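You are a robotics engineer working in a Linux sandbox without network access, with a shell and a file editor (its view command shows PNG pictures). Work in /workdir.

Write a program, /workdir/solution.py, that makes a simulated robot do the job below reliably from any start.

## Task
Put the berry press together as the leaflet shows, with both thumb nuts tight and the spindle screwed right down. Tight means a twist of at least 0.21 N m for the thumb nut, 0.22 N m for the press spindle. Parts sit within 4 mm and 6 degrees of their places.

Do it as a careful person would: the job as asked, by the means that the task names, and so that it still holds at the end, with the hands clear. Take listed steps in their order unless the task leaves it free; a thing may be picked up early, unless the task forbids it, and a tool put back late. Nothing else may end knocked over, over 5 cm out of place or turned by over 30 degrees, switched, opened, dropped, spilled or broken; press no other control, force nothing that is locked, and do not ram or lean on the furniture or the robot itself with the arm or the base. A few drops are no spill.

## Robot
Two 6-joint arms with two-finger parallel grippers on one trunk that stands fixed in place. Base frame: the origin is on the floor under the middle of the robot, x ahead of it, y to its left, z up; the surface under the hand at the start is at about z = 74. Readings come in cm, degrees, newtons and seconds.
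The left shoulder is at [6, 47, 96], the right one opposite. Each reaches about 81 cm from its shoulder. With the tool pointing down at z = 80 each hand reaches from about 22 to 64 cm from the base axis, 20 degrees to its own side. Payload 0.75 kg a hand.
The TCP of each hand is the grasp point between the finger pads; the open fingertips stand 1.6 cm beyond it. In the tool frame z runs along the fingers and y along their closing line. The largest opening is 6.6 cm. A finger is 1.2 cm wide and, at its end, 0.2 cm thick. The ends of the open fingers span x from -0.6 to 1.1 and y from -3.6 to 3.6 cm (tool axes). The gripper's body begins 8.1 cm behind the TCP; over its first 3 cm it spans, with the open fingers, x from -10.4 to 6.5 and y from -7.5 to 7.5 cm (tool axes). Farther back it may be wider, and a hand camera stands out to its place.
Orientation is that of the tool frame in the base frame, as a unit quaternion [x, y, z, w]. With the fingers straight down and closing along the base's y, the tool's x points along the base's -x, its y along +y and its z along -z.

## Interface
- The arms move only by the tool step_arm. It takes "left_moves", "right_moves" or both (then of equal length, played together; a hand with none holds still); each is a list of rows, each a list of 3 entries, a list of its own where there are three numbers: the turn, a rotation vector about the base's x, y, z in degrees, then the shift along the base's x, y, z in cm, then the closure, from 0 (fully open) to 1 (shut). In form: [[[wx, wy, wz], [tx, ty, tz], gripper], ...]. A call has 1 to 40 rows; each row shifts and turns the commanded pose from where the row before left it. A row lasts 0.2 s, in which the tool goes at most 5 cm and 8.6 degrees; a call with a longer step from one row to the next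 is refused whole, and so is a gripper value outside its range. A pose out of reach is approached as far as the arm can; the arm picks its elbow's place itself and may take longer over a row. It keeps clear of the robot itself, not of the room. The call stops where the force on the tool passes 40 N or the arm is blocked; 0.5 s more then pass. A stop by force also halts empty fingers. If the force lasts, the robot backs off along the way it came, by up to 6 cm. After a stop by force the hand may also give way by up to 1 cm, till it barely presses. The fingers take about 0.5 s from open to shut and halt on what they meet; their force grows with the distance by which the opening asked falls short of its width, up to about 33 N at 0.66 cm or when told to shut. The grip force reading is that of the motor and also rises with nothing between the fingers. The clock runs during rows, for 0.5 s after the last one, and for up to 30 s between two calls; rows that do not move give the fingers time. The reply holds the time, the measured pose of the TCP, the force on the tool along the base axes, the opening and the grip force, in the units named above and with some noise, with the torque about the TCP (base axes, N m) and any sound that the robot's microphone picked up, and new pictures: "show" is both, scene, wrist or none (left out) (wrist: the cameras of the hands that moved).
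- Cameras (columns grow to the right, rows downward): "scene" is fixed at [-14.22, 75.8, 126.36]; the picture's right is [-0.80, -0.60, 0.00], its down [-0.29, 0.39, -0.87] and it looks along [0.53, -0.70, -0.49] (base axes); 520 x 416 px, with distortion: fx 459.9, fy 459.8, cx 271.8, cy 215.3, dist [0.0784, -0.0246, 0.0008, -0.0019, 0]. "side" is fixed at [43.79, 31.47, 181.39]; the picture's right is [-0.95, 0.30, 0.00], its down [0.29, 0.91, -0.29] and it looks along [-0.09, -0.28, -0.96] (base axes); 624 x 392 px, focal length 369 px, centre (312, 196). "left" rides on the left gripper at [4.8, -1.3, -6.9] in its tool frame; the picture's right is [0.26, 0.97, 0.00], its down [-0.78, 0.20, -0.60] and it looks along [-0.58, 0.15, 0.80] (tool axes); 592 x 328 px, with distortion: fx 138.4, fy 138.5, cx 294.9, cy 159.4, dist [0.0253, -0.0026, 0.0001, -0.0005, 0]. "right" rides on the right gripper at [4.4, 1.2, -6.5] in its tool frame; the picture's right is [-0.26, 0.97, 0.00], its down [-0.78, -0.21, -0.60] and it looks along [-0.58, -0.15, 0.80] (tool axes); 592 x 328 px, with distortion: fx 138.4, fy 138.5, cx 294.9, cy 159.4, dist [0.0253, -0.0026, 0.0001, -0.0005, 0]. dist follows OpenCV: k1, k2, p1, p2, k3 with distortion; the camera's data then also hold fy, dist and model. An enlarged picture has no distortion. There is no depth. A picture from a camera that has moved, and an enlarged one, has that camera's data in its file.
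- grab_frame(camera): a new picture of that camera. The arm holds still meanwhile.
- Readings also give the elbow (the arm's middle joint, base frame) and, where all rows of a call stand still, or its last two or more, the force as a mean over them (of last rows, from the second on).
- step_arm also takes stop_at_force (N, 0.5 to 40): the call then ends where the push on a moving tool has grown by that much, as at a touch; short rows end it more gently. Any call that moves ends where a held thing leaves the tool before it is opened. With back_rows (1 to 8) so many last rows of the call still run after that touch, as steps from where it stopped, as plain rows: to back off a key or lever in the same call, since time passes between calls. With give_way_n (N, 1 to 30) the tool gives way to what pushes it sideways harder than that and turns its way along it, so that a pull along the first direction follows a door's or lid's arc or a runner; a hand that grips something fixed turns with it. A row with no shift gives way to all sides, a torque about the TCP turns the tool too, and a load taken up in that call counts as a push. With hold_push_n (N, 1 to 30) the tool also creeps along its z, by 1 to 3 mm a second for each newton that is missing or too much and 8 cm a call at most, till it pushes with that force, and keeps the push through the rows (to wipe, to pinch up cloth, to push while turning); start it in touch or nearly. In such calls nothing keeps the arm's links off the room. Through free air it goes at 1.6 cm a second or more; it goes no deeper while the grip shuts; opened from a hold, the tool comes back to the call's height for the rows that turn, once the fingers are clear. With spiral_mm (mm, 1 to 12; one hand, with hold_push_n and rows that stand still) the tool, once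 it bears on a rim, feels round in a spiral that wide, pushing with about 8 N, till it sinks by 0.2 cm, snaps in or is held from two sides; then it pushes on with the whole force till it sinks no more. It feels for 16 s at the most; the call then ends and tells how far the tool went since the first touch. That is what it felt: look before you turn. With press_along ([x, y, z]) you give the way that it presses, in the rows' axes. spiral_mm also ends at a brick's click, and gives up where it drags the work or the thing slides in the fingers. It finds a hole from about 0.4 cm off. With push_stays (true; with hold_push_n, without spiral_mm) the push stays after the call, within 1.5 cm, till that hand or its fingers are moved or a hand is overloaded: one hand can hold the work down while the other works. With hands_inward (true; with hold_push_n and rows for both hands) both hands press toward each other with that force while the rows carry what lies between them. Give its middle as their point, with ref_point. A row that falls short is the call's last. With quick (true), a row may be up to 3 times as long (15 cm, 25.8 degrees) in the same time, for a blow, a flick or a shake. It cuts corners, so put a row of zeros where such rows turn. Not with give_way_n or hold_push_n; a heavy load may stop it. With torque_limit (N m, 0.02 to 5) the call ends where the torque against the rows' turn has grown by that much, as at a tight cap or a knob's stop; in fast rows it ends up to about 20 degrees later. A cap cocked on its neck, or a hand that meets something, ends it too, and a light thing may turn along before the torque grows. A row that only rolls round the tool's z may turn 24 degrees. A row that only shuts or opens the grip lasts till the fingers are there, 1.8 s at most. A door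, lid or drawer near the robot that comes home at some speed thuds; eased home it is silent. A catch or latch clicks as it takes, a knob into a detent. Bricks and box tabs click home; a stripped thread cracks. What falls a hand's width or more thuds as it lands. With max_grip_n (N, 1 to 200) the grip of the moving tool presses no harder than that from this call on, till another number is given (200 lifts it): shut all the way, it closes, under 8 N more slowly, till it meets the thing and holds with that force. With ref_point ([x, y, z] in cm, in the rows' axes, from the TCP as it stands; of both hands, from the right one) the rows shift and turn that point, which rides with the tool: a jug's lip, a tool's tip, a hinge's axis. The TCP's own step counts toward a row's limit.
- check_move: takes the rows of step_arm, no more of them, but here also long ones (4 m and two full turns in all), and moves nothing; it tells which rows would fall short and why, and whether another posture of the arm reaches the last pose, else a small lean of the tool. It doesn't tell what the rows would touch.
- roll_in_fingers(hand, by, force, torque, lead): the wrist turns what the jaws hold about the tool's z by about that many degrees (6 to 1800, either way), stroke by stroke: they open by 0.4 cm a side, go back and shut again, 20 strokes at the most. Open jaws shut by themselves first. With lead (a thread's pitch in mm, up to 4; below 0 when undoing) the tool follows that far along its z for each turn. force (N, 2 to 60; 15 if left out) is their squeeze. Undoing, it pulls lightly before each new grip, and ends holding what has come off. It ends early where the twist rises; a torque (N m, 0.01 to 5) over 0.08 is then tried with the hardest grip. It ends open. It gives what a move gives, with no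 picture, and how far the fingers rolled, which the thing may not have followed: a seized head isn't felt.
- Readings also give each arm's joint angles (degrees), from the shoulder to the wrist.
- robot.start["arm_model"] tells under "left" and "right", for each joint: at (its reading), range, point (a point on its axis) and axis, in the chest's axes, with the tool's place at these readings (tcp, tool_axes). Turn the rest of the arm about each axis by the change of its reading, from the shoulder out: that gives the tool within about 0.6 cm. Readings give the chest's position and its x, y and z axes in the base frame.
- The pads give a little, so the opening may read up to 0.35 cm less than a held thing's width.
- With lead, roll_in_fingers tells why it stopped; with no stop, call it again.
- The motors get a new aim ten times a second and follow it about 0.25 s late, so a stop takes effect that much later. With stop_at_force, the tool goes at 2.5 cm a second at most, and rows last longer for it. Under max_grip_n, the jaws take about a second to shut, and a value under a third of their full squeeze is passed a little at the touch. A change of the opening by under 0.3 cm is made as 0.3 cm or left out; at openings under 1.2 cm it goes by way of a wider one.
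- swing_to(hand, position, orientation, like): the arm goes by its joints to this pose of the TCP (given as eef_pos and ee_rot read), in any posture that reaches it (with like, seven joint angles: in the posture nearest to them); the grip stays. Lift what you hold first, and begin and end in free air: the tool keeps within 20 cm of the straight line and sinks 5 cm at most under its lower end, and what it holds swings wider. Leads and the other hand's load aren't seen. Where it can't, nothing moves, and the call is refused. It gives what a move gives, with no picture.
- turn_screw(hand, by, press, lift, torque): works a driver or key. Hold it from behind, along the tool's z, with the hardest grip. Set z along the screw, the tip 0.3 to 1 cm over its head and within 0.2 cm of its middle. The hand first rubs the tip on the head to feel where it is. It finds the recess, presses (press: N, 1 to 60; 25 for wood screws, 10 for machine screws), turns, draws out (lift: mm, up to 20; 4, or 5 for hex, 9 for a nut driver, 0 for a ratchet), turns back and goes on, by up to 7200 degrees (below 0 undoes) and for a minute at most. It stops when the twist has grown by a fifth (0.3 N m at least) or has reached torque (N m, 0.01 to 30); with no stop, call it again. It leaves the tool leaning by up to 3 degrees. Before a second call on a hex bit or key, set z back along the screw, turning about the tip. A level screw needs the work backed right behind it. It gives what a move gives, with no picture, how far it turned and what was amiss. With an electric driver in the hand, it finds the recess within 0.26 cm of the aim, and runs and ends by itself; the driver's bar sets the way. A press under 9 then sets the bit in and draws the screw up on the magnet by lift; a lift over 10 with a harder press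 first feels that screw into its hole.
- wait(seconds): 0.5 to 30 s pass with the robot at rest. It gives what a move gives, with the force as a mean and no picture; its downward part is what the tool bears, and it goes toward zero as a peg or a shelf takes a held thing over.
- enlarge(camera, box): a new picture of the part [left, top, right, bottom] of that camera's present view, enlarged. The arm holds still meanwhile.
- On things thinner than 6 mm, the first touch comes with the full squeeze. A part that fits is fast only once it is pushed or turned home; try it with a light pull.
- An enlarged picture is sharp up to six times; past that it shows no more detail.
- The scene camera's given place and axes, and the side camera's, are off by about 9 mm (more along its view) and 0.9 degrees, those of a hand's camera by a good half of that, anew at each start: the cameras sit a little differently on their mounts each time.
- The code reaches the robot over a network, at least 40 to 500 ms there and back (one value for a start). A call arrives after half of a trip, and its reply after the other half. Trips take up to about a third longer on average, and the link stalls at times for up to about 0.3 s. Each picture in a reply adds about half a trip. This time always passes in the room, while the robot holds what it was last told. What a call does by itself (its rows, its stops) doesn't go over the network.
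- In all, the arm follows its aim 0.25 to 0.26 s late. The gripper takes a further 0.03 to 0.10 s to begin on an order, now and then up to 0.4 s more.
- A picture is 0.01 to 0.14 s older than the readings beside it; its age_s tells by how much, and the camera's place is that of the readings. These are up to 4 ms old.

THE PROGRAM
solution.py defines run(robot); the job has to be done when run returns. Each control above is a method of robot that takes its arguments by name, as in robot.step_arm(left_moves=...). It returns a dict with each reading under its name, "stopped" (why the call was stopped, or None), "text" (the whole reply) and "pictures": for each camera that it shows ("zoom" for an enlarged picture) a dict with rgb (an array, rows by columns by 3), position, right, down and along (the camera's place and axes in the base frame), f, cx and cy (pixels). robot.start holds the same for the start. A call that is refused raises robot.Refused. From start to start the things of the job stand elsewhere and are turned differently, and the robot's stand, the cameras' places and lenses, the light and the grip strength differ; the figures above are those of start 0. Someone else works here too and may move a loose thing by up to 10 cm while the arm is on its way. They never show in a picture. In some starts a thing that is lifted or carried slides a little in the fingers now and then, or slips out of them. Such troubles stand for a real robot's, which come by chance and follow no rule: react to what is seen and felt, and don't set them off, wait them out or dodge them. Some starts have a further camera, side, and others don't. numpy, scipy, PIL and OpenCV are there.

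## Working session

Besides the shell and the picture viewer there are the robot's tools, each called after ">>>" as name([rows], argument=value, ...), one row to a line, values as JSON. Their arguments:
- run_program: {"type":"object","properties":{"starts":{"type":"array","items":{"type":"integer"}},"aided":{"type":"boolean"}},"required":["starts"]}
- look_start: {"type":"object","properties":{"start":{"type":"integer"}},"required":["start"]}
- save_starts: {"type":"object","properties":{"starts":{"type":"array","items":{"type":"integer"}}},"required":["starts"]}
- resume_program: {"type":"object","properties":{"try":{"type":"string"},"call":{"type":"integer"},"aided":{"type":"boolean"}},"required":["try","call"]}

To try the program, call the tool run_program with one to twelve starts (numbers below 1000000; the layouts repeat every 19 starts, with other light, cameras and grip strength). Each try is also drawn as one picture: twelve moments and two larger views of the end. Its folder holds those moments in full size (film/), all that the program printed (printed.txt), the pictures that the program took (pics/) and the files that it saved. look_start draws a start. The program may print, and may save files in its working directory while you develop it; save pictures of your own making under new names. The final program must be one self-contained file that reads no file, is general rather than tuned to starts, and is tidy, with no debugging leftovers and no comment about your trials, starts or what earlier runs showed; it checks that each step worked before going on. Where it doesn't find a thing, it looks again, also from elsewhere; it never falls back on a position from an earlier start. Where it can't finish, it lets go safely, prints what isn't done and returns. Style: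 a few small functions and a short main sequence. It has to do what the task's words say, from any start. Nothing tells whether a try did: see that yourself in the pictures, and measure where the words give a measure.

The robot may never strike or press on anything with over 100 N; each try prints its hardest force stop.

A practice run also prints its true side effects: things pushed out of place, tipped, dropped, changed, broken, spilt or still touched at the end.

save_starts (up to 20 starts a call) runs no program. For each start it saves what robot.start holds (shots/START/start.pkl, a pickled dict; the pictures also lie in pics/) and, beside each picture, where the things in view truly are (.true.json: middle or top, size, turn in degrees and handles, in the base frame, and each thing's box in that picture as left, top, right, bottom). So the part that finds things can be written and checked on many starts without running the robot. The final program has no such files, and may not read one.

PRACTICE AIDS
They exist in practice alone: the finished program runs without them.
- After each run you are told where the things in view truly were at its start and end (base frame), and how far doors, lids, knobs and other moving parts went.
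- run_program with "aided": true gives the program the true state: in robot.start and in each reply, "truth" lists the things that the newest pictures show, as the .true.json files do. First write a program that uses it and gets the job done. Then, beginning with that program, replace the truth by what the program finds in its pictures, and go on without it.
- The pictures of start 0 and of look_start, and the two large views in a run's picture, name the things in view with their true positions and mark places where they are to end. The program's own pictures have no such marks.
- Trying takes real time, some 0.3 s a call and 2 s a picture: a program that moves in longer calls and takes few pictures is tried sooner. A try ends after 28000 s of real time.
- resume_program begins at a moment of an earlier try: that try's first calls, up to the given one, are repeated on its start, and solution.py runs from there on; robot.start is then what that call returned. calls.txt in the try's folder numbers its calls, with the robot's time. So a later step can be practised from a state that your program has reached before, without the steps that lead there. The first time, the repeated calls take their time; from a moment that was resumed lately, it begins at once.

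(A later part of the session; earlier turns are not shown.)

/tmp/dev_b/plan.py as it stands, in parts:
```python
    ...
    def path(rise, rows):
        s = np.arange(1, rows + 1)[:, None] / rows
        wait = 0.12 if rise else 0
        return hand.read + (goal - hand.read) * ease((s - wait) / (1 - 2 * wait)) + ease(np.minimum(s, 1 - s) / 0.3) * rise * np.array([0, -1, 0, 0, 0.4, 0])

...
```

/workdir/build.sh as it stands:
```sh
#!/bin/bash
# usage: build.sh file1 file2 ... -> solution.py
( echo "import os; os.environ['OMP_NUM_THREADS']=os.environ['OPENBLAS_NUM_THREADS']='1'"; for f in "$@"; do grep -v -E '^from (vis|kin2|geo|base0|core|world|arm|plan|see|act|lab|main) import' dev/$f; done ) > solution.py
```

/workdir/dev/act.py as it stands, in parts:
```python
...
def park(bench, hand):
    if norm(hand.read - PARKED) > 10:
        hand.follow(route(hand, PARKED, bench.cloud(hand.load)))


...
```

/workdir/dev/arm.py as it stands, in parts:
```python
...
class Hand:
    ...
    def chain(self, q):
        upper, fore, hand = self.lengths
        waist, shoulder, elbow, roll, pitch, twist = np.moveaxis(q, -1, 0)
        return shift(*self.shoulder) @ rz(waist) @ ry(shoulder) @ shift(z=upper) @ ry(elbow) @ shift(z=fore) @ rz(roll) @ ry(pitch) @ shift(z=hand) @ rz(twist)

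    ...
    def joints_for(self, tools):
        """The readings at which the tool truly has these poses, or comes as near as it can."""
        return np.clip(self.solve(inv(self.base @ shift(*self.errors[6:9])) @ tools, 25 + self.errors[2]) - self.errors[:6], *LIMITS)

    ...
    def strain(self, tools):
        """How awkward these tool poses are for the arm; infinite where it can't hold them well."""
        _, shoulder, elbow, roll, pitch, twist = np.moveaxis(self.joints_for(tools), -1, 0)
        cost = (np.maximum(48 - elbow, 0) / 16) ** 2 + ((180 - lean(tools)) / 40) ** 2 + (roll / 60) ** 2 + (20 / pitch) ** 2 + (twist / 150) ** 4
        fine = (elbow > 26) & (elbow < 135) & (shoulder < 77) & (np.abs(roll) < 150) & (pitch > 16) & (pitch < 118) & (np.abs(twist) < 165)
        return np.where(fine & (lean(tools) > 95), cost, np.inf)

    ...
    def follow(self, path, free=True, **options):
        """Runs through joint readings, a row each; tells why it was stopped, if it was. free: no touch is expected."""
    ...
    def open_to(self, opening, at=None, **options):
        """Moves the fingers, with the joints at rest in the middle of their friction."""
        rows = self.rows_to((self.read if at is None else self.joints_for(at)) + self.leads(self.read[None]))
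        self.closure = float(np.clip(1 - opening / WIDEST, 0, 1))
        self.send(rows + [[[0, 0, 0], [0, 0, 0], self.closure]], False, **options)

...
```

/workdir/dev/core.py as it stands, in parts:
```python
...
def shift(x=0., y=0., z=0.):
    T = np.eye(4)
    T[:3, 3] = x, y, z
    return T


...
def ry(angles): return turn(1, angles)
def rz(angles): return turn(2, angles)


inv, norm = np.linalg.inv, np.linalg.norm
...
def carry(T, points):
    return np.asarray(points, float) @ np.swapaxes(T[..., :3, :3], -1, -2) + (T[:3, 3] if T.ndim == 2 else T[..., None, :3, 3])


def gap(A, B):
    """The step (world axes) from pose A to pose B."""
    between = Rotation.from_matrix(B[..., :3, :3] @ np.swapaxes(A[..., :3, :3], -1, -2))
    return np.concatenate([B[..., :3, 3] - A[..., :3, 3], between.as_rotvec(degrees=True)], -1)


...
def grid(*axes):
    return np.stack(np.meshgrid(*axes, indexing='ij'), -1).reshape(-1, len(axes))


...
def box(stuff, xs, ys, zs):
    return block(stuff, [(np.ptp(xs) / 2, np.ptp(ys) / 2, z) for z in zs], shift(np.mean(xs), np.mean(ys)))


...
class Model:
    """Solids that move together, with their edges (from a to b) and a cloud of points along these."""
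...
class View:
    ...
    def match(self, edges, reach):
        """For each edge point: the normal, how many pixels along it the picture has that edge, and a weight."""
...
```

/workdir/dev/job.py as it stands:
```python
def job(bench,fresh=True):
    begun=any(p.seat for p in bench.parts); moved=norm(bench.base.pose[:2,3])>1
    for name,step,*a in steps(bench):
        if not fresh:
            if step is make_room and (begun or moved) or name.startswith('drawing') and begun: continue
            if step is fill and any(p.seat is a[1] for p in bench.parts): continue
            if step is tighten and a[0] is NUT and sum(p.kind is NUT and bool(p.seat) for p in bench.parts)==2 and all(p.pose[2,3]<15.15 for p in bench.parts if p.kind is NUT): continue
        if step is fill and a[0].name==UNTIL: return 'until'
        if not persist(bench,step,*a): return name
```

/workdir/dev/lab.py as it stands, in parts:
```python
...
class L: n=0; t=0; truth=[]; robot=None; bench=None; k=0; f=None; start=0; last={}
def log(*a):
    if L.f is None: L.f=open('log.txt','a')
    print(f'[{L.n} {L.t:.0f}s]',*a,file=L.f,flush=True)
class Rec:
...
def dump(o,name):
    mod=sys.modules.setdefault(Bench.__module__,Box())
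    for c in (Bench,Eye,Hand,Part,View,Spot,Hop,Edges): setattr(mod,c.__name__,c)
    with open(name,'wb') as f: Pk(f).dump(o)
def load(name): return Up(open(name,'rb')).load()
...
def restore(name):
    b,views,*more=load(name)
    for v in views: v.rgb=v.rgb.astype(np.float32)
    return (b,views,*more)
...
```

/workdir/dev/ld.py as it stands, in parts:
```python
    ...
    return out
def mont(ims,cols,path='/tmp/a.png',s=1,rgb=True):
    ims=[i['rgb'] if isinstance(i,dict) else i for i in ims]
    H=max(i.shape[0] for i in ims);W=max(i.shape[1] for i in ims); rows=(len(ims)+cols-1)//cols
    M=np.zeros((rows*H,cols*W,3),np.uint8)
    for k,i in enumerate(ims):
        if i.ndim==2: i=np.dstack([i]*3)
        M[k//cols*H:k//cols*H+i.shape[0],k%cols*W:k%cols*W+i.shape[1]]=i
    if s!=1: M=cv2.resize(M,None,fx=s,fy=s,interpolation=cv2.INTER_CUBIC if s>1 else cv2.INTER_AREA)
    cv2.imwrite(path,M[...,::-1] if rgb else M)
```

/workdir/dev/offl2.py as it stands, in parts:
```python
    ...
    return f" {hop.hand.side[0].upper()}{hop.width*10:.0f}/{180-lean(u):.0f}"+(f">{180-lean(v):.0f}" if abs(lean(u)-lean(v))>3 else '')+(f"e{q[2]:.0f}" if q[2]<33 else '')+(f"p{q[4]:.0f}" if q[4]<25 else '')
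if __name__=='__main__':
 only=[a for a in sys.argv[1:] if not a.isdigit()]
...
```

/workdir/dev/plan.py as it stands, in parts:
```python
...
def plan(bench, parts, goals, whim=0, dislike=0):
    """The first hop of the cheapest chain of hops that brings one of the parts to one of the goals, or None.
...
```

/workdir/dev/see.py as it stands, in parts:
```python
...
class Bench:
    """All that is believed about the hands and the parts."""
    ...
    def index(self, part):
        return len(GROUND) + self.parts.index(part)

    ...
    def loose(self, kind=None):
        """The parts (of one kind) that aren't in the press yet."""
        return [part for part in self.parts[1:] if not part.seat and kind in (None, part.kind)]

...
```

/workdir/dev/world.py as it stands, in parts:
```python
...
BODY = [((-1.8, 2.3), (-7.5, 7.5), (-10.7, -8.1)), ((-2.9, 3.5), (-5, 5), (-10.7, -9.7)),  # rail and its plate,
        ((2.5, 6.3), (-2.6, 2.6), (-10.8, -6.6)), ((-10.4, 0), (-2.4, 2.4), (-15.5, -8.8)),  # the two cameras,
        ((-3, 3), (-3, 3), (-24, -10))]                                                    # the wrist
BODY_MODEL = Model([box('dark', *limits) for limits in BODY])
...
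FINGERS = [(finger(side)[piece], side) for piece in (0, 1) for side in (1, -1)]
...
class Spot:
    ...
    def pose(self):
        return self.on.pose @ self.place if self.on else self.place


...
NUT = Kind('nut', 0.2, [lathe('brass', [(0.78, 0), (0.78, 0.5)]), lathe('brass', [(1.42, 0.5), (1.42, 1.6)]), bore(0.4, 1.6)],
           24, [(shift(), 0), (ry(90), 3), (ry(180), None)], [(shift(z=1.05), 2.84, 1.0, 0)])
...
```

```bash
cd /workdir/dev; cat > e10.py <<'P'
UNTIL=None
@guarded
def run(robot):
    bench=Bench(Rec(robot)); r=L.robot
    l,h=bench.hands
    def row(hand,q):
        s=gap(hand.chain(hand.read),hand.chain(np.array(q,float))); return [list(s[3:]),list(s[:3]),0.45]
    def chk(hand,q):
        a=r.check_move(**{hand.side+'_moves':[row(hand,q)]}); log('CHK',hand.side,np.round(q),hand.chain(np.array(q,float))[:3,3],{k:v for k,v in a.items() if k not in('text',)},a['text'])
    b=load('/workdir/runs/034_start23/ck610.pkl')[1]; H=b.hands[1]
    hop=plan(b,b.loose(NUT),[b.seats[NUT][1]]); T=hop.part.pose@hop.grasp
    for z in (0,1,2,3,4,5,6): chk(h,H.joints_for(shift(z=z)@T))
    chk(l,[-69,46,98,70,35,104])
    park(bench,l)
    h.open_to(3.6)
    q=H.joints_for(shift(z=9)@T); h.follow(np.linspace(h.read,q,30)); log(L.last['text'])
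    for z in (6,4,3,2,1.5):
        q=H.joints_for(shift(z=z)@T); h.follow(np.linspace(h.read,q,3),False); log(z,h.chain(h.read)[:3,3],h.chain(q)[:3,3],L.last['text'])
    h.open_to(3); log(L.last['text'])
    r.grab_frame(camera='scene')
P
cd ..; ./build.sh core.py world.py arm.py plan.py see.py act.py main.py lab.py job.py e10.py && python solution.py
```

```text
(no output)
```

>>> run_program(starts=[23], aided=true)

```text
start 23: the program ran to its end; ended at 31 s after 18 calls; force stops 0; side effects: none; picture: runs/035_start23/film.png
truly, at the start (base frame, cm): oak stave middle [32.5, 19.0, 79.3], turned -90.0 degrees; oak stave middle [32.5, 24.5, 79.3], turned -90.0 degrees; oak stave middle [32.5, 30.0, 79.3], turned -90.0 degrees; oak stave middle [32.5, 35.5, 79.3], turned -90.0 degrees; oak stave middle [39.5, 19.0, 79.3], turned -90.0 degrees; oak stave middle [39.5, 24.5, 79.3], turned -90.0 degrees; oak stave middle [39.5, 30.0, 79.3], turned -90.0 degrees; oak stave middle [39.5, 35.5, 79.3], turned -90.0 degrees; basket hoop middle [35.5, -18.5, 76.0], turned -90.0 degrees; press ram middle [34.0, -32.8, 79.9], turned -143.0 degrees; press beam middle [22.6, 25.9, 76.2], turned 100.0 degrees; hollow post middle [47.5, 22.0, 80.7], turned -90.0 degrees; hollow post middle [47.5, 30.0, 80.7], turned -90.0 degrees; thumb nut middle [19.7, -15.2, 75.3], turned -91.0 degrees; thumb nut middle [21.1, -30.3, 76.0], turned -13.0 degrees; press spindle middle [45.0, -31.0, 78.9], turned -90.0 degrees
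truly, at the end (base frame, cm): oak stave middle [32.5, 19.0, 79.3], turned -90.0 degrees; oak stave middle [32.5, 24.5, 79.3], turned -90.0 degrees; oak stave middle [32.5, 30.0, 79.3], turned -90.0 degrees; oak stave middle [32.5, 35.5, 79.3], turned -90.0 degrees; oak stave middle [39.5, 19.0, 79.3], turned -90.0 degrees; oak stave middle [39.5, 24.5, 79.3], turned -90.0 degrees; oak stave middle [39.5, 30.0, 79.3], turned -90.0 degrees; oak stave middle [39.5, 35.5, 79.3], turned -90.0 degrees; basket hoop middle [35.5, -18.5, 76.0], turned -90.0 degrees; press ram middle [34.0, -32.8, 79.9], turned -143.0 degrees; press beam middle [22.6, 25.9, 76.2], turned 100.0 degrees; hollow post middle [47.5, 22.0, 80.7], turned -90.0 degrees; hollow post middle [47.5, 30.0, 80.7], turned -90.0 degrees; thumb nut middle [19.7, -15.2, 75.3], turned -91.0 degrees; thumb nut middle [21.1, -30.3, 76.0], turned -13.0 degrees; press spindle middle [45.0, -31.0, 78.9], turned -90.0 degrees
```

```bash
cd /workdir; grep -v -E "^(left_|right_|chest|t:)" runs/035_start23/log.txt | cut -c1-700
```

```text
[0 0s] PLAN nut [-18.92 -32.33   0.92] right 2.84 tilt 8>7 to [-3.15 -5.69 15.87] [49. 48. 48. 12. 84. 92.]
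[1 0s] CHK right [ 45.  24. 130.   4.  35.  -0.] [ 21.51 -30.34  77.52] {'stopped': None, 'right hand would fall short': "row 1 (row 1: the arm would meet the robot's body; short by 2.0 cm and 3.0 degrees; no clear posture reaches the last pose from here; it does with the tool turned by [1.0, 15.0, -1.0] degrees about the base axes)", 'truth': [{'name': 'oak stave', 'centre': [32.5, 19.0, 79.3], 'size': [1.4, 2.5, 8.2], 'yaw': -90.0, 'tilt': 0, 'foot_top_z': [75.2, 83.4]}, {'name': 'oak stave', 'centre': [32.5, 24.5, 79.3], 'size': [1.4, 2.5, 8.2], 'yaw': -90.0, 'tilt': 0, 'foot_top_z': [75.2, 83.4]}, {'name': 'oak stave', 'centre': [32.5, 30.0, 79.3], 'size': [1.4, 2.5, 8.2], 'yaw': -90.0, 
[2 0s] CHK right [ 45.  21. 130.   4.  38.  -0.] [ 21.47 -30.3   78.52] {'stopped': None, 'right hand would fall short': "row 1 (row 1: the arm would meet the robot's body; short by 1.5 cm and 2.0 degrees; no clear posture reaches the last pose from here; it does with the tool turned by [1.0, 15.0, -1.0] degrees about the base axes)", 'truth': [{'name': 'oak stave', 'centre': [32.5, 19.0, 79.3], 'size': [1.4, 2.5, 8.2], 'yaw': -90.0, 'tilt': 0, 'foot_top_z': [75.2, 83.4]}, {'name': 'oak stave', 'centre': [32.5, 24.5, 79.3], 'size': [1.4, 2.5, 8.2], 'yaw': -90.0, 'tilt': 0, 'foot_top_z': [75.2, 83.4]}, {'name': 'oak stave', 'centre': [32.5, 30.0, 79.3], 'size': [1.4, 2.5, 8.2], 'yaw': -90.0, 
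[3 0s] CHK right [ 45.  19. 129.   4.  40.  -1.] [ 21.43 -30.27  79.53] {'stopped': None, 'right hand would fall short': "row 1 (row 1: the arm would meet the robot's body; short by 1.1 cm and 2.0 degrees; no clear posture reaches the last pose from here; it does with the tool turned by [1.0, 15.0, -1.0] degrees about the base axes)", 'truth': [{'name': 'oak stave', 'centre': [32.5, 19.0, 79.3], 'size': [1.4, 2.5, 8.2], 'yaw': -90.0, 'tilt': 0, 'foot_top_z': [75.2, 83.4]}, {'name': 'oak stave', 'centre': [32.5, 24.5, 79.3], 'size': [1.4, 2.5, 8.2], 'yaw': -90.0, 'tilt': 0, 'foot_top_z': [75.2, 83.4]}, {'name': 'oak stave', 'centre': [32.5, 30.0, 79.3], 'size': [1.4, 2.5, 8.2], 'yaw': -90.0, 
[4 0s] CHK right [ 45.  17. 129.   4.  42.  -1.] [ 21.39 -30.23  80.53] {'stopped': None, 'right hand would fall short': "row 1 (row 1: the arm would meet the robot's body; short by 0.7 cm and 1.0 degrees; no clear posture reaches the last pose from here; it does with the tool turned by [-10.0, 11.0, 1.0] degrees about the base axes)", 'truth': [{'name': 'oak stave', 'centre': [32.5, 19.0, 79.3], 'size': [1.4, 2.5, 8.2], 'yaw': -90.0, 'tilt': 0, 'foot_top_z': [75.2, 83.4]}, {'name': 'oak stave', 'centre': [32.5, 24.5, 79.3], 'size': [1.4, 2.5, 8.2], 'yaw': -90.0, 'tilt': 0, 'foot_top_z': [75.2, 83.4]}, {'name': 'oak stave', 'centre': [32.5, 30.0, 79.3], 'size': [1.4, 2.5, 8.2], 'yaw': -90.0,
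[5 0s] CHK right [ 45.  15. 129.   4.  45.  -1.] [ 21.35 -30.19  81.53] {'stopped': None, 'right hand would fall short': "row 1 (row 1: the arm would meet the robot's body; short by 0.5 cm and 1.0 degrees; no clear posture reaches the last pose from here; it does with the tool turned by [-10.0, 11.0, 1.0] degrees about the base axes)", 'truth': [{'name': 'oak stave', 'centre': [32.5, 19.0, 79.3], 'size': [1.4, 2.5, 8.2], 'yaw': -90.0, 'tilt': 0, 'foot_top_z': [75.2, 83.4]}, {'name': 'oak stave', 'centre': [32.5, 24.5, 79.3], 'size': [1.4, 2.5, 8.2], 'yaw': -90.0, 'tilt': 0, 'foot_top_z': [75.2, 83.4]}, {'name': 'oak stave', 'centre': [32.5, 30.0, 79.3], 'size': [1.4, 2.5, 8.2], 'yaw': -90.0,
[6 0s] CHK right [ 45.  13. 128.   4.  47.  -1.] [ 21.31 -30.16  82.54] {'stopped': None, 'every row is in reach': '', 'truth': [{'name': 'oak stave', 'centre': [32.5, 19.0, 79.3], 'size': [1.4, 2.5, 8.2], 'yaw': -90.0, 'tilt': 0, 'foot_top_z': [75.2, 83.4]}, {'name': 'oak stave', 'centre': [32.5, 24.5, 79.3], 'size': [1.4, 2.5, 8.2], 'yaw': -90.0, 'tilt': 0, 'foot_top_z': [75.2, 83.4]}, {'name': 'oak stave', 'centre': [32.5, 30.0, 79.3], 'size': [1.4, 2.5, 8.2], 'yaw': -90.0, 'tilt': 0, 'foot_top_z': [75.2, 83.4]}, {'name': 'oak stave', 'centre': [32.5, 35.5, 79.3], 'size': [1.4, 2.5, 8.2], 'yaw': -90.0, 'tilt': 0, 'foot_top_z': [75.2, 83.4]}, {'name': 'oak stave', 'centre': [39.5, 19.0, 79
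[7 0s] CHK right [ 45.  11. 128.   4.  49.  -1.] [ 21.27 -30.13  83.54] {'stopped': None, 'every row is in reach': '', 'truth': [{'name': 'oak stave', 'centre': [32.5, 19.0, 79.3], 'size': [1.4, 2.5, 8.2], 'yaw': -90.0, 'tilt': 0, 'foot_top_z': [75.2, 83.4]}, {'name': 'oak stave', 'centre': [32.5, 24.5, 79.3], 'size': [1.4, 2.5, 8.2], 'yaw': -90.0, 'tilt': 0, 'foot_top_z': [75.2, 83.4]}, {'name': 'oak stave', 'centre': [32.5, 30.0, 79.3], 'size': [1.4, 2.5, 8.2], 'yaw': -90.0, 'tilt': 0, 'foot_top_z': [75.2, 83.4]}, {'name': 'oak stave', 'centre': [32.5, 35.5, 79.3], 'size': [1.4, 2.5, 8.2], 'yaw': -90.0, 'tilt': 0, 'foot_top_z': [75.2, 83.4]}, {'name': 'oak stave', 'centre': [39.5, 19.0, 79
[8 0s] CHK left [-69  46  98  70  35 104] [32.56  7.84 77.45] {'stopped': None, 'left hand would fall short': 'row 1 (row 1: joint 6 at its end (1 is at the shoulder); short by 10.2 cm and 40.0 degrees; another posture of the arm reaches the last pose)', 'truth': [{'name': 'oak stave', 'centre': [32.5, 19.0, 79.3], 'size': [1.4, 2.5, 8.2], 'yaw': -90.0, 'tilt': 0, 'foot_top_z': [75.2, 83.4]}, {'name': 'oak stave', 'centre': [32.5, 24.5, 79.3], 'size': [1.4, 2.5, 8.2], 'yaw': -90.0, 'tilt': 0, 'foot_top_z': [75.2, 83.4]}, {'name': 'oak stave', 'centre': [32.5, 30.0, 79.3], 'size': [1.4, 2.5, 8.2], 'yaw': -90.0, 'tilt': 0, 'foot_top_z': [75.2, 83.4]}, {'name': 'oak stave', 'centre': [32.5, 35.
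[9 9s]   follow 13 miss [-0.02  0.   -0.08 -0.01  0.3   0.11] F [ 7.7 -0.4  4.6] M [0.08 0.25 0.01] lead [-0.56  0.51]
[10 11s]   open 3.60 -> 3.6 F0.1 [-0.03  0.   -0.06 -0.   -0.11  0.  ]
[11 18s]   follow 30 miss [ 0.05  0.07  0.45  0.42 -0.19 -0.23] F [ 5.   4.9 -1.4] M [-0.21  0.18  0.05] lead [-0.48  0.47]
[11 18s] t: 18.4
right joints allow a turn about the tool's z of: [170.0, -170.0]
[12 20s]   follow 3 miss [ 0.11  0.1   0.15  0.62 -0.19  0.11] F [1.1 0.2 4. ] M [-0.18  0.23 -0.02] lead [0.42 0.43]
[12 20s] 6 [ 21.38 -30.03  83.69] [ 21.27 -30.13  83.54] t: 20.4
right joints allow a turn about the tool's z of: [170.0, -170.0]
[13 22s]   follow 3 miss [ 0.08  0.    0.04  0.28 -0.08  0.27] F [0.  0.1 3.7] M [-0.16  0.25 -0.01] lead [0.41 0.29]
[13 22s] 4 [ 21.43 -30.19  81.57] [ 21.35 -30.19  81.53] t: 22.4
right joints allow a turn about the tool's z of: [170.0, -170.0]
[14 24s]   follow 3 miss [ 0.07  0.08  0.14  0.59 -0.15  0.27] F [0.8 1.  4. ] M [-0.23  0.19  0.1 ] lead [0.42 0.43]
[14 24s] 3 [ 21.46 -30.15  80.67] [ 21.39 -30.23  80.53] t: 24.4
right joints allow a turn about the tool's z of: [170.0, -170.0]
[15 26s]   follow 3 miss [ 0.04  0.08  0.14  0.6  -0.08  0.24] F [0.4 0.7 4.1] M [-0.18  0.17  0.05] lead [0.44 0.37]
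[15 26s] 2 [ 21.47 -30.18  79.67] [ 21.43 -30.27  79.53] t: 26.4
right joints allow a turn about the tool's z of: [90.0, 0.0]
[16 28s]   follow 3 miss [ 0.15  0.12  0.1   0.52 -0.32  0.21] F [-1.4 -1.9  5.1] M [-0.13  0.31 -0.06] lead [0.6  0.07]
[16 28s] 1.5 [ 21.6  -30.16  79.13] [ 21.45 -30.28  79.03] t: 28.4
right joints allow a turn about the tool's z of: [90.0, 0.0]
[17 30s]   open 3.00 -> 2.98 F0.0 [ 0.05  0.04 -0.    0.21  0.08 -0.02]
[17 30s] t: 30.0
right joints allow a turn about the tool's z of: [170.0, -170.0]
```

```bash
cd /workdir/dev; cat > e10.py <<'P'
import re
UNTIL=None
@guarded
def run(robot):
    bench=Bench(Rec(robot)); r=L.robot; rng=np.random.default_rng(L.start); out=[]
    for h in bench.hands: h.base=shift()
    while len(out)<260:
        h=bench.hands[int(rng.random()<.6)]
        y=rng.uniform(-45,10)*(1 if h.side=='right' else -1); z=rng.choice([75,76,77,78,80,83,86]); tilt=rng.choice([0,0,10,20,30,45,60]); way=rng.uniform(0,360); spin=rng.uniform(0,360)
        R=rz(way)@ry(180-tilt)@rz(spin); xs=np.arange(42,13,-1.); T=np.array([shift(x,y,z)@R for x in xs])
        ok=np.isfinite(h.strain(T))
        pts=carry(T,np.vstack([BODY_MODEL.cloud,[[0,2,1.6],[0,-2,1.6]]])); d=norm(np.maximum(np.maximum(pts-[18,60,83.5],[-20,-60,77.5]-pts),0),axis=2).min(1)
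        if d[0]<6 or d.min()>0: continue
        a=np.argmax(d<6)-1; b=np.argmax(d<=0)
        b=min(b+2,len(xs)-1)
        if not ok[a:b+1].all(): continue
        q=np.linspace(h.read,h.joints_for(shift(z=8)@T[a]),8); P=np.array([*h.chain(q),T[a],T[b]]); clo=rng.choice([.3,.5,.8])
        rows=[[list(s[3:]),list(s[:3]),clo] for s in gap(P[:-1],P[1:])]
        try: rep=r.check_move(**{h.side+'_moves':rows})
        except r.Refused as e: log('refused',e); continue
        t=rep.get(h.side+' hand would fall short',''); out.append((h.side,T[a],T[b],clo,t,h.joints_for(T[b])))
        if len(out)%20==0: pickle.dump(out,open('probe.pkl','wb'))
    print(out[-1][4][:200])
P
cd ..; ./build.sh core.py world.py arm.py plan.py see.py act.py main.py lab.py job.py e10.py && python solution.py
```

```text
(no output)
```

>>> run_program(starts=[23,28,36])

```text
start 23: the program ran to its end; ended at 135 s after 260 calls; force stops 0; side effects: none; picture: runs/036_start23/film.png
truly, at the start (base frame, cm): oak stave middle [32.5, 19.0, 79.3], turned -90.0 degrees; oak stave middle [32.5, 24.5, 79.3], turned -90.0 degrees; oak stave middle [32.5, 30.0, 79.3], turned -90.0 degrees; oak stave middle [32.5, 35.5, 79.3], turned -90.0 degrees; oak stave middle [39.5, 19.0, 79.3], turned -90.0 degrees; oak stave middle [39.5, 24.5, 79.3], turned -90.0 degrees; oak stave middle [39.5, 30.0, 79.3], turned -90.0 degrees; oak stave middle [39.5, 35.5, 79.3], turned -90.0 degrees; basket hoop middle [35.5, -18.5, 76.0], turned -90.0 degrees; press ram middle [34.0, -32.8, 79.9], turned -143.0 degrees; press beam middle [22.6, 25.9, 76.2], turned 100.0 degrees; hollow post middle [47.5, 22.0, 80.7], turned -90.0 degrees; hollow post middle [47.5, 30.0, 80.7], turned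 -90.0 degrees; thumb nut middle [19.7, -15.2, 75.3], turned -91.0 degrees; thumb nut middle [21.1, -30.3, 76.0], turned -13.0 degrees; press spindle middle [45.0, -31.0, 78.9], turned -90.0 degrees
truly, at the end (base frame, cm): oak stave middle [32.5, 19.0, 79.3], turned -90.0 degrees; oak stave middle [32.5, 24.5, 79.3], turned -90.0 degrees; oak stave middle [32.5, 30.0, 79.3], turned -90.0 degrees; oak stave middle [32.5, 35.5, 79.3], turned -90.0 degrees; oak stave middle [39.5, 19.0, 79.3], turned -90.0 degrees; oak stave middle [39.5, 24.5, 79.3], turned -90.0 degrees; oak stave middle [39.5, 30.0, 79.3], turned -90.0 degrees; oak stave middle [39.5, 35.5, 79.3], turned -90.0 degrees; basket hoop middle [35.5, -18.5, 76.0], turned -90.0 degrees; press ram middle [34.0, -32.8, 79.9], turned -143.0 degrees; press beam middle [22.6, 25.9, 76.2], turned 100.0 degrees; hollow post middle [47.5, 22.0, 80.7], turned -90.0 degrees; hollow post middle [47.5, 30.0, 80.7], turned -90.0 degrees; thumb nut middle [19.7, -15.2, 75.3], turned -91.0 degrees; thumb nut middle [21.1, -30.3, 76.0], turned -13.0 degrees; press spindle middle [45.0, -31.0, 78.9], turned -90.0 degrees
row 9 (row 9: the arm would meet the robot's body; short by 6.3 cm and 0.0 degrees; no clear posture reaches the last pose from here)

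start 28: the program ran to its end; ended at 39 s after 260 calls; force stops 0; side effects: none; picture: runs/036_start28/film.png
truly, at the start (base frame, cm): oak stave middle [37.5, 4.0, 79.3], turned -90.0 degrees; oak stave middle [37.5, 9.5, 79.3], turned -90.0 degrees; oak stave middle [37.5, 15.0, 79.3], turned -90.0 degrees; oak stave middle [37.5, 20.5, 79.3], turned -90.0 degrees; oak stave middle [44.5, 4.0, 79.3], turned -90.0 degrees; oak stave middle [44.5, 9.5, 79.3], turned -90.0 degrees; oak stave middle [44.5, 15.0, 79.3], turned -90.0 degrees; oak stave middle [44.5, 20.5, 79.3], turned -90.0 degrees; basket hoop middle [40.5, -33.5, 76.0], turned -90.0 degrees; press ram middle [53.4, -50.8, 79.9], turned 125.0 degrees; press beam middle [38.5, 28.4, 75.0], turned 4.0 degrees; hollow post middle [52.5, 7.0, 80.7], turned -90.0 degrees; hollow post middle [52.5, 15.0, 80.7], turned -90.0 degrees; thumb nut middle [25.0, -29.1, 75.3], turned 92.0 degrees; thumb nut middle [29.5, -43.0, 76.0], turned -90.0 degrees; press spindle middle [47.7, -43.7, 76.3], turned 150.0 degrees
truly, at the end (base frame, cm): oak stave middle [37.5, 4.0, 79.3], turned -90.0 degrees; oak stave middle [37.5, 9.5, 79.3], turned -90.0 degrees; oak stave middle [37.5, 15.0, 79.3], turned -90.0 degrees; oak stave middle [37.5, 20.5, 79.3], turned -90.0 degrees; oak stave middle [44.5, 4.0, 79.3], turned -90.0 degrees; oak stave middle [44.5, 9.5, 79.3], turned -90.0 degrees; oak stave middle [44.5, 15.0, 79.3], turned -90.0 degrees; oak stave middle [44.5, 20.5, 79.3], turned -90.0 degrees; basket hoop middle [40.5, -33.5, 76.0], turned -90.0 degrees; press ram middle [53.4, -50.8, 79.9], turned 125.0 degrees; press beam middle [38.5, 28.4, 75.0], turned 4.0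 degrees; hollow post middle [52.5, 7.0, 80.7], turned -90.0 degrees; hollow post middle [52.5, 15.0, 80.7], turned -90.0 degrees; thumb nut middle [25.0, -29.1, 75.3], turned 92.0 degrees; thumb nut middle [29.5, -43.0, 76.0], turned -90.0 degrees; press spindle middle [47.7, -43.7, 76.3], turned 150.0 degrees
row 9 (row 9: the arm would meet the robot's body; short by 1.7 cm and 0.0 degrees; no clear posture reaches the last pose from here; it does with the tool turned by [-5.0, 14.0, -1.0] degrees about t

start 36: the program ran to its end; ended at 32 s after 260 calls; force stops 0; side effects: none; picture: runs/036_start36/film.png
truly, at the start (base frame, cm): oak stave middle [47.5, 19.0, 79.3], turned -90.0 degrees; oak stave middle [47.5, 24.5, 79.3], turned -90.0 degrees; oak stave middle [47.5, 30.0, 79.3], turned -90.0 degrees; oak stave middle [47.5, 35.5, 79.3], turned -90.0 degrees; oak stave middle [54.5, 19.0, 79.3], turned -90.0 degrees; oak stave middle [54.5, 24.5, 79.3], turned -90.0 degrees; oak stave middle [54.5, 30.0, 79.3], turned -90.0 degrees; oak stave middle [54.5, 35.5, 79.3], turned -90.0 degrees; basket hoop middle [50.5, -18.5, 76.0], turned -90.0 degrees; press ram middle [41.9, -39.1, 79.5], turned -27.0 degrees; press beam middle [33.6, 17.6, 75.6], turned 92.0 degrees; hollow post middle [62.5, 22.0, 80.7], turned -90.0 degrees; hollow post middle [62.5, 30.0, 80.7], turned -90.0 degrees; thumb nut middle [34.9, -18.5, 75.2], turned -136.0 degrees; thumb nut middle [38.9, -28.7, 76.0], turned -99.0 degrees; press spindle middle [60.0, -31.0, 78.9], turned -90.0 degrees
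truly, at the end (base frame, cm): oak stave middle [47.5, 19.0, 79.3], turned -90.0 degrees; oak stave middle [47.5, 24.5, 79.3], turned -90.0 degrees; oak stave middle [47.5, 30.0, 79.3], turned -90.0 degrees; oak stave middle [47.5, 35.5, 79.3], turned -90.0 degrees; oak stave middle [54.5, 19.0, 79.3], turned -90.0 degrees; oak stave middle [54.5, 24.5, 79.3], turned -90.0 degrees; oak stave middle [54.5, 30.0, 79.3], turned -90.0 degrees; oak stave middle [54.5, 35.5, 79.3], turned -90.0 degrees; basket hoop middle [50.5, -18.5, 76.0], turned -90.0 degrees; press ram middle [41.9, -39.1, 79.5], turned -27.0 degrees; press beam middle [33.6, 17.6, 75.6], turned 92.0 degrees; hollow post middle [62.5, 22.0, 80.7], turned -90.0 degrees; hollow post middle [62.5, 30.0, 80.7], turned -90.0 degrees; thumb nut middle [34.9, -18.5, 75.2], turned -136.0 degrees; thumb nut middle [38.9, -28.7, 76.0], turned -99.0 degrees; press spindle middle [60.0, -31.0, 78.9], turned -90.0 degrees
row 9 (row 9: the arm would meet the robot's body; short by 5.2 cm and 0.0 degrees; no clear posture reaches the last pose from here)
```

```bash
cd /workdir; python - <<'P'
import pickle,glob,collections,re
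O=sum((pickle.load(open(f,'rb')) for f in glob.glob('runs/036*/probe.pkl')),[])
print(len(O)); c=collections.Counter(re.sub(r'-?[\d.]+(?= cm| deg|,|\])','#',o[4])[:130] for o in O)
for k,v in c.most_common(14): print(v,k)
P
```

```text
780
395 row 9 (row 9: the arm would meet the robot's body; short by # cm and # degrees; no clear posture reaches the last pose from here)
263 row 9 (row 9: the arm would meet the robot's body; short by # cm and # degrees; no clear posture reaches the last pose from here; 
60 
26 row #, #, #, 9 (row 6: the arm would meet the other arm; short by # cm and # degrees; no clear posture reaches the last pose from 
6 row #, #, #, #, 9 (row 5: the arm would meet the other arm; short by # cm and # degrees; no clear posture reaches the last pose fr
6 row #, #, 9 (row 7: the arm would meet the other arm; short by # cm and # degrees; no clear posture reaches the last pose from her
5 row 9 (row 9: the arm would meet the robot's body; short by # cm and # degrees; another posture of the arm reaches the last pose)
4 row #, #, #, #, #, 9 (row 4: the arm would meet the other arm; short by # cm and # degrees; no clear posture reaches the last pose
3 row #, 9 (row 8: joint 6 at its end (1 is at the shoulder); short by # cm and # degrees; no clear posture reaches the last pose fr
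3 row #, 9 (row 7: the arm would meet the other arm; short by # cm and # degrees; no clear posture reaches the last pose from here; 
2 row #, #, #, 9 (row 6: the arm would meet the other arm; short by # cm and # degrees; another posture of the arm reaches the last 
2 row #, 9 (row 7: the arm would meet the other arm; short by # cm and # degrees; no clear posture reaches the last pose from here)
1 row #, #, #, #, #, 9 (row 4: the arm would meet the other arm; short by # cm and # degrees; another posture of the arm reaches the
1 row #, 7 (row 6: the arm would meet the other arm; short by # cm and # degrees; another posture of the arm reaches the last pose)
```

```bash
cd /workdir/dev; cat > o19.py <<'P'
import pickle,glob,re; from world import *
np.set_printoptions(precision=2,suppress=True,linewidth=200)
O=sum((pickle.load(open(f,'rb')) for f in glob.glob('../runs/036*/probe.pkl')),[])
D=[]
for side,A,B,clo,t,q in O:
    m=re.match(r"row 9 \(row 9: the arm would meet the robot's body; short by ([\d.]+) cm and ([\d.]+)",t)
    if m and float(m[2])<1 and float(m[1])<A[0,3]-B[0,3]-.3: D.append((side,shift(float(m[1]))@B,clo,q))
boxes=[Model([box('dark',*b)]).cloud for b in BODY]
def fing(clo): return np.vstack([carry(shift(y=s*6.6*(1-clo)/2),m.cloud) for m,s in FINGERS])
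def dist(p,X=18,z0=77.5,z1=83.5): 
    a=np.stack([p[...,0]-X,np.maximum(z0-p[...,2],p[...,2]-z1)],-1); return np.where((a<0).all(-1),a.max(-1),norm(np.maximum(a,0),axis=-1))
if __name__=='__main__':
  print(len(D))
  R=[]
  for side,T,clo,q in D:
    ds=[];ps=[]
    for c in boxes+[fing(clo)]:
        p=carry(T,c); d=dist(p); ds.append(d.min()); ps.append((p[d.argmin()],c[d.argmin()]))
    k=int(np.argmin(ds)); R.append((k,ds[k],*ps[k][0][[0,2]],*ps[k][1],T[1,3],clo))
  R=np.array(R)
  for k in range(6):
    r=R[R[:,0]==k]
    if len(r): print(k,len(r),np.percentile(r[:,1],[0,5,25,50,75,95,100]))
  import matplotlib; matplotlib.use('Agg'); import matplotlib.pyplot as P
  f,a=P.subplots(1,3,figsize=(16,5.5)); a[0].scatter(R[:,2],R[:,3],c=R[:,0],cmap='tab10',s=10,vmax=10); a[0].axis('equal'); a[0].grid(); a[1].scatter(R[:,7],R[:,1],c=R[:,0],cmap='tab10',s=10,vmax=10); a[2].scatter(R[:,4],R[:,1],c=R[:,0],cmap='tab10',s=10,vmax=10); P.savefig('/tmp/a.png',dpi=80)
P
python o19.py
```

```text
663
0 142 [-1.27 -1.08 -0.59 -0.4   0.12  0.83  2.28]
2 99 [-1.97 -1.6  -0.96 -0.79 -0.32  0.19  0.94]
3 50 [-1.93 -1.44 -0.86 -0.49 -0.11  0.31  0.81]
4 5 [-0.77 -0.75 -0.67 -0.21 -0.11  0.22  0.3 ]
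5 367 [-1.9  -0.38  0.02  0.36  0.93  1.68  2.36]Traceback (most recent call last):
  File "/workdir/dev/o19.py", line 24, in <module>
    import matplotlib; matplotlib.use('Agg'); import matplotlib.pyplot as P
    ^^^^^^^^^^^^^^^^^
ModuleNotFoundError: No module named 'matplotlib'
```

```bash
cd /workdir/dev; python - <<'P'
s=open('o19.py').read(); s=s[:s.index('  import matplotlib')]
s+='''  im=np.full((520,1560,3),255,np.uint8); col=[(255,0,0),(0,0,0),(0,160,0),(0,0,255),(200,0,200),(0,160,220)]
  def sc(k,x,y,xr,yr):
    for u,v,c in zip(x,y,R[:,0]): cv2.circle(im,(int(k*520+20+(u-xr[0])/np.ptp(xr)*480),int(500-(v-yr[0])/np.ptp(yr)*480)),2,col[int(c)],-1)
    for u in np.linspace(*xr,7): cv2.putText(im,f'{u:.0f}',(int(k*520+15+(u-xr[0])/np.ptp(xr)*480),516),0,.4,0)
    for v in np.linspace(*yr,7): cv2.putText(im,f'{v:.0f}',(k*520,int(504-(v-yr[0])/np.ptp(yr)*480)),0,.4,0)
  sc(0,R[:,2],R[:,3],(12,24),(75,87)); sc(1,R[:,7],R[:,1],(-45,45),(-3,3)); sc(2,R[:,6],R[:,1],(-16,2),(-3,3)); cv2.imwrite('/tmp/a.png',im)
'''
open('o19.py','w').write(s)
P
python o19.py >/dev/null
```

```text
(no output)
```

View /tmp/a.png

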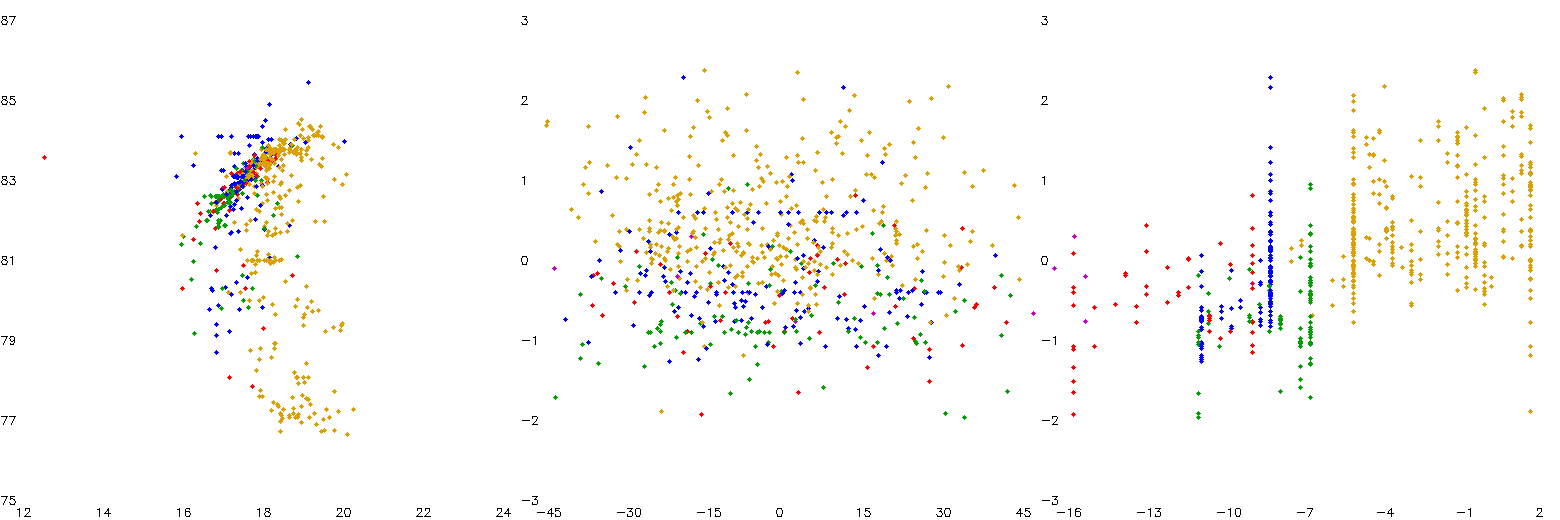

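```bash
cd /workdir/dev; sed -i 's/6.6\*(1-clo)\/2/6.6*(1-clo*0)\/2/' o19.py; python o19.py; cat > /tmp/t.py <<'P'
import sys; sys.path.insert(0,'/workdir/dev')
from lab import *
import o19
def fing(op): return np.vstack([carry(shift(y=s*op/2),m.cloud) for m,s in FINGERS])
for n,side in ((616,1),(629,1),(644,1),(881,1),(1301,0)):
  for k in range(n,n+6):
    try: b,v,i=restore(f'/workdir/runs/034_start23/st/{k:04d}.pkl'); break
    except FileNotFoundError: pass
  h=b.hands[side]; T=h.chain(h.read); print(k,h.read,T[:3,3],'base',inv(h.base)[:3,3],h.errors[:9],h.opening)
  for dz in (0,-1,-2,-3,-4): print('  ',dz,[round(o19.dist(carry(shift(z=dz)@T,c)).min(),1) for c in o19.boxes+[fing(h.opening),fing(6.6)]])
P
python /tmp/t.py
```

```text
663
0 82 [-1.27 -1.1  -0.76 -0.53 -0.4  -0.13  0.06]
2 74 [-1.97 -1.65 -1.03 -0.9  -0.72 -0.27 -0.06]
3 44 [-1.93 -1.49 -0.9  -0.58 -0.32  0.1   0.44]
4 5 [-0.77 -0.75 -0.67 -0.21 -0.11  0.22  0.3 ]
5 458 [-0.95 -0.75 -0.52 -0.38 -0.22  0.05  0.65]
616 [ 45.3   16.38 128.5    4.47  43.7    0.01] [ 21.37 -29.93  81.1 ] base [42.19  2.23 75.2 ] [ 2.29  0.03  0.14 -5.12 -1.26  3.48  2.63 -0.02 -0.04] 3.68
   0 [np.float64(5.7), np.float64(7.5), np.float64(4.7), np.float64(7.1), np.float64(8.0), np.float64(0.2), np.float64(-0.5)]
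   -1 [np.float64(4.7), np.float64(6.6), np.float64(3.7), np.float64(6.2), np.float64(7.0), np.float64(-0.1), np.float64(-0.7)]
   -2 [np.float64(3.8), np.float64(5.6), np.float64(2.7), np.float64(5.3), np.float64(6.1), np.float64(-0.3), np.float64(-1.0)]
   -3 [np.float64(2.8), np.float64(4.6), np.float64(1.7), np.float64(4.5), np.float64(5.1), np.float64(-0.6), np.float64(-1.2)]
   -4 [np.float64(1.8), np.float64(3.6), np.float64(0.8), np.float64(3.9), np.float64(4.1), np.float64(-1.0), np.float64(-1.6)]
629 [ 47.55  12.5  128.88   1.98  46.95 -11.8 ] [ 20.78 -30.08  82.68] base [42.19  2.23 75.2 ] [ 2.34 -0.05  0.18 -5.21 -1.31  3.56  2.61 -0.01 -0.08] 3.6
   0 [np.float64(7.2), np.float64(8.7), np.float64(6.2), np.float64(8.2), np.float64(9.3), np.float64(-0.1), np.float64(-1.1)]
   -1 [np.float64(6.2), np.float64(7.7), np.float64(5.2), np.float64(7.2), np.float64(8.3), np.float64(-0.4), np.float64(-1.3)]
   -2 [np.float64(5.2), np.float64(6.7), np.float64(4.2), np.float64(6.3), np.float64(7.3), np.float64(-0.6), np.float64(-1.6)]
   -3 [np.float64(4.2), np.float64(5.8), np.float64(3.2), np.float64(5.3), np.float64(6.4), np.float64(-0.9), np.float64(-1.8)]
   -4 [np.float64(3.2), np.float64(4.8), np.float64(2.2), np.float64(4.4), np.float64(5.4), np.float64(-1.0), np.float64(-1.9)]
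644 [ 50.03   8.36 132.63  -4.44  44.1  131.1 ] [ 20.69 -31.14  83.09] base [42.19  2.23 75.2 ] [ 2.46 -0.02  0.15 -5.05 -1.42  3.55  2.55  0.09 -0.15] 3.64
   0 [np.float64(7.5), np.float64(9.0), np.float64(5.6), np.float64(8.4), np.float64(9.3), np.float64(-0.2), np.float64(-1.1)]
   -1 [np.float64(6.5), np.float64(8.0), np.float64(4.6), np.float64(7.4), np.float64(8.3), np.float64(-0.5), np.float64(-1.3)]
   -2 [np.float64(5.5), np.float64(7.0), np.float64(3.6), np.float64(6.5), np.float64(7.3), np.float64(-0.8), np.float64(-1.7)]
   -3 [np.float64(4.5), np.float64(6.0), np.float64(2.6), np.float64(5.5), np.float64(6.3), np.float64(-1.0), np.float64(-2.1)]
   -4 [np.float64(3.5), np.float64(5.0), np.float64(1.6), np.float64(4.5), np.float64(5.3), np.float64(-1.4), np.float64(-2.4)]
881 [  66.55   23.63  111.81    2.53   45.74 -114.76] [ 18.52 -16.55  82.7 ] base [42.19  2.23 75.2 ] [ 2.25  0.38 -1.07 -5.11 -0.53  3.41  2.38  0.2  -0.46] 3.6
   0 [np.float64(7.3), np.float64(8.9), np.float64(6.6), np.float64(8.0), np.float64(9.2), np.float64(-0.4), np.float64(-0.3)]
   -1 [np.float64(6.3), np.float64(7.9), np.float64(5.7), np.float64(7.0), np.float64(8.2), np.float64(-0.6), np.float64(-0.6)]
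   -2 [np.float64(5.3), np.float64(6.9), np.float64(4.9), np.float64(6.0), np.float64(7.2), np.float64(-0.8), np.float64(-0.8)]
   -3 [np.float64(4.3), np.float64(5.9), np.float64(4.2), np.float64(5.0), np.float64(6.2), np.float64(-1.0), np.float64(-1.1)]
   -4 [np.float64(3.3), np.float64(4.9), np.float64(3.7), np.float64(4.0), np.float64(5.2), np.float64(-1.3), np.float64(-1.3)]
1301 [-75.59  30.68 103.04  55.84  43.72 115.02] [27.6   8.82 86.  ] base [42.19  2.23 75.2 ] [ 1.69 -0.44 -0.01 -1.4   0.12  2.48  1.32 -0.26 -0.11] 0.84
   0 [np.float64(4.8), np.float64(6.6), np.float64(9.2), np.float64(3.5), np.float64(7.7), np.float64(5.0), np.float64(2.9)]
   -1 [np.float64(3.8), np.float64(5.6), np.float64(8.4), np.float64(2.5), np.float64(6.7), np.float64(4.3), np.float64(2.1)]
   -2 [np.float64(2.8), np.float64(4.6), np.float64(7.6), np.float64(1.5), np.float64(5.7), np.float64(3.7), np.float64(1.5)]
   -3 [np.float64(1.8), np.float64(3.6), np.float64(6.9), np.float64(0.5), np.float64(4.7), np.float64(3.1), np.float64(0.9)]
   -4 [np.float64(0.8), np.float64(2.6), np.float64(6.2), np.float64(-0.5), np.float64(3.7), np.float64(2.5), np.float64(0.3)]
```

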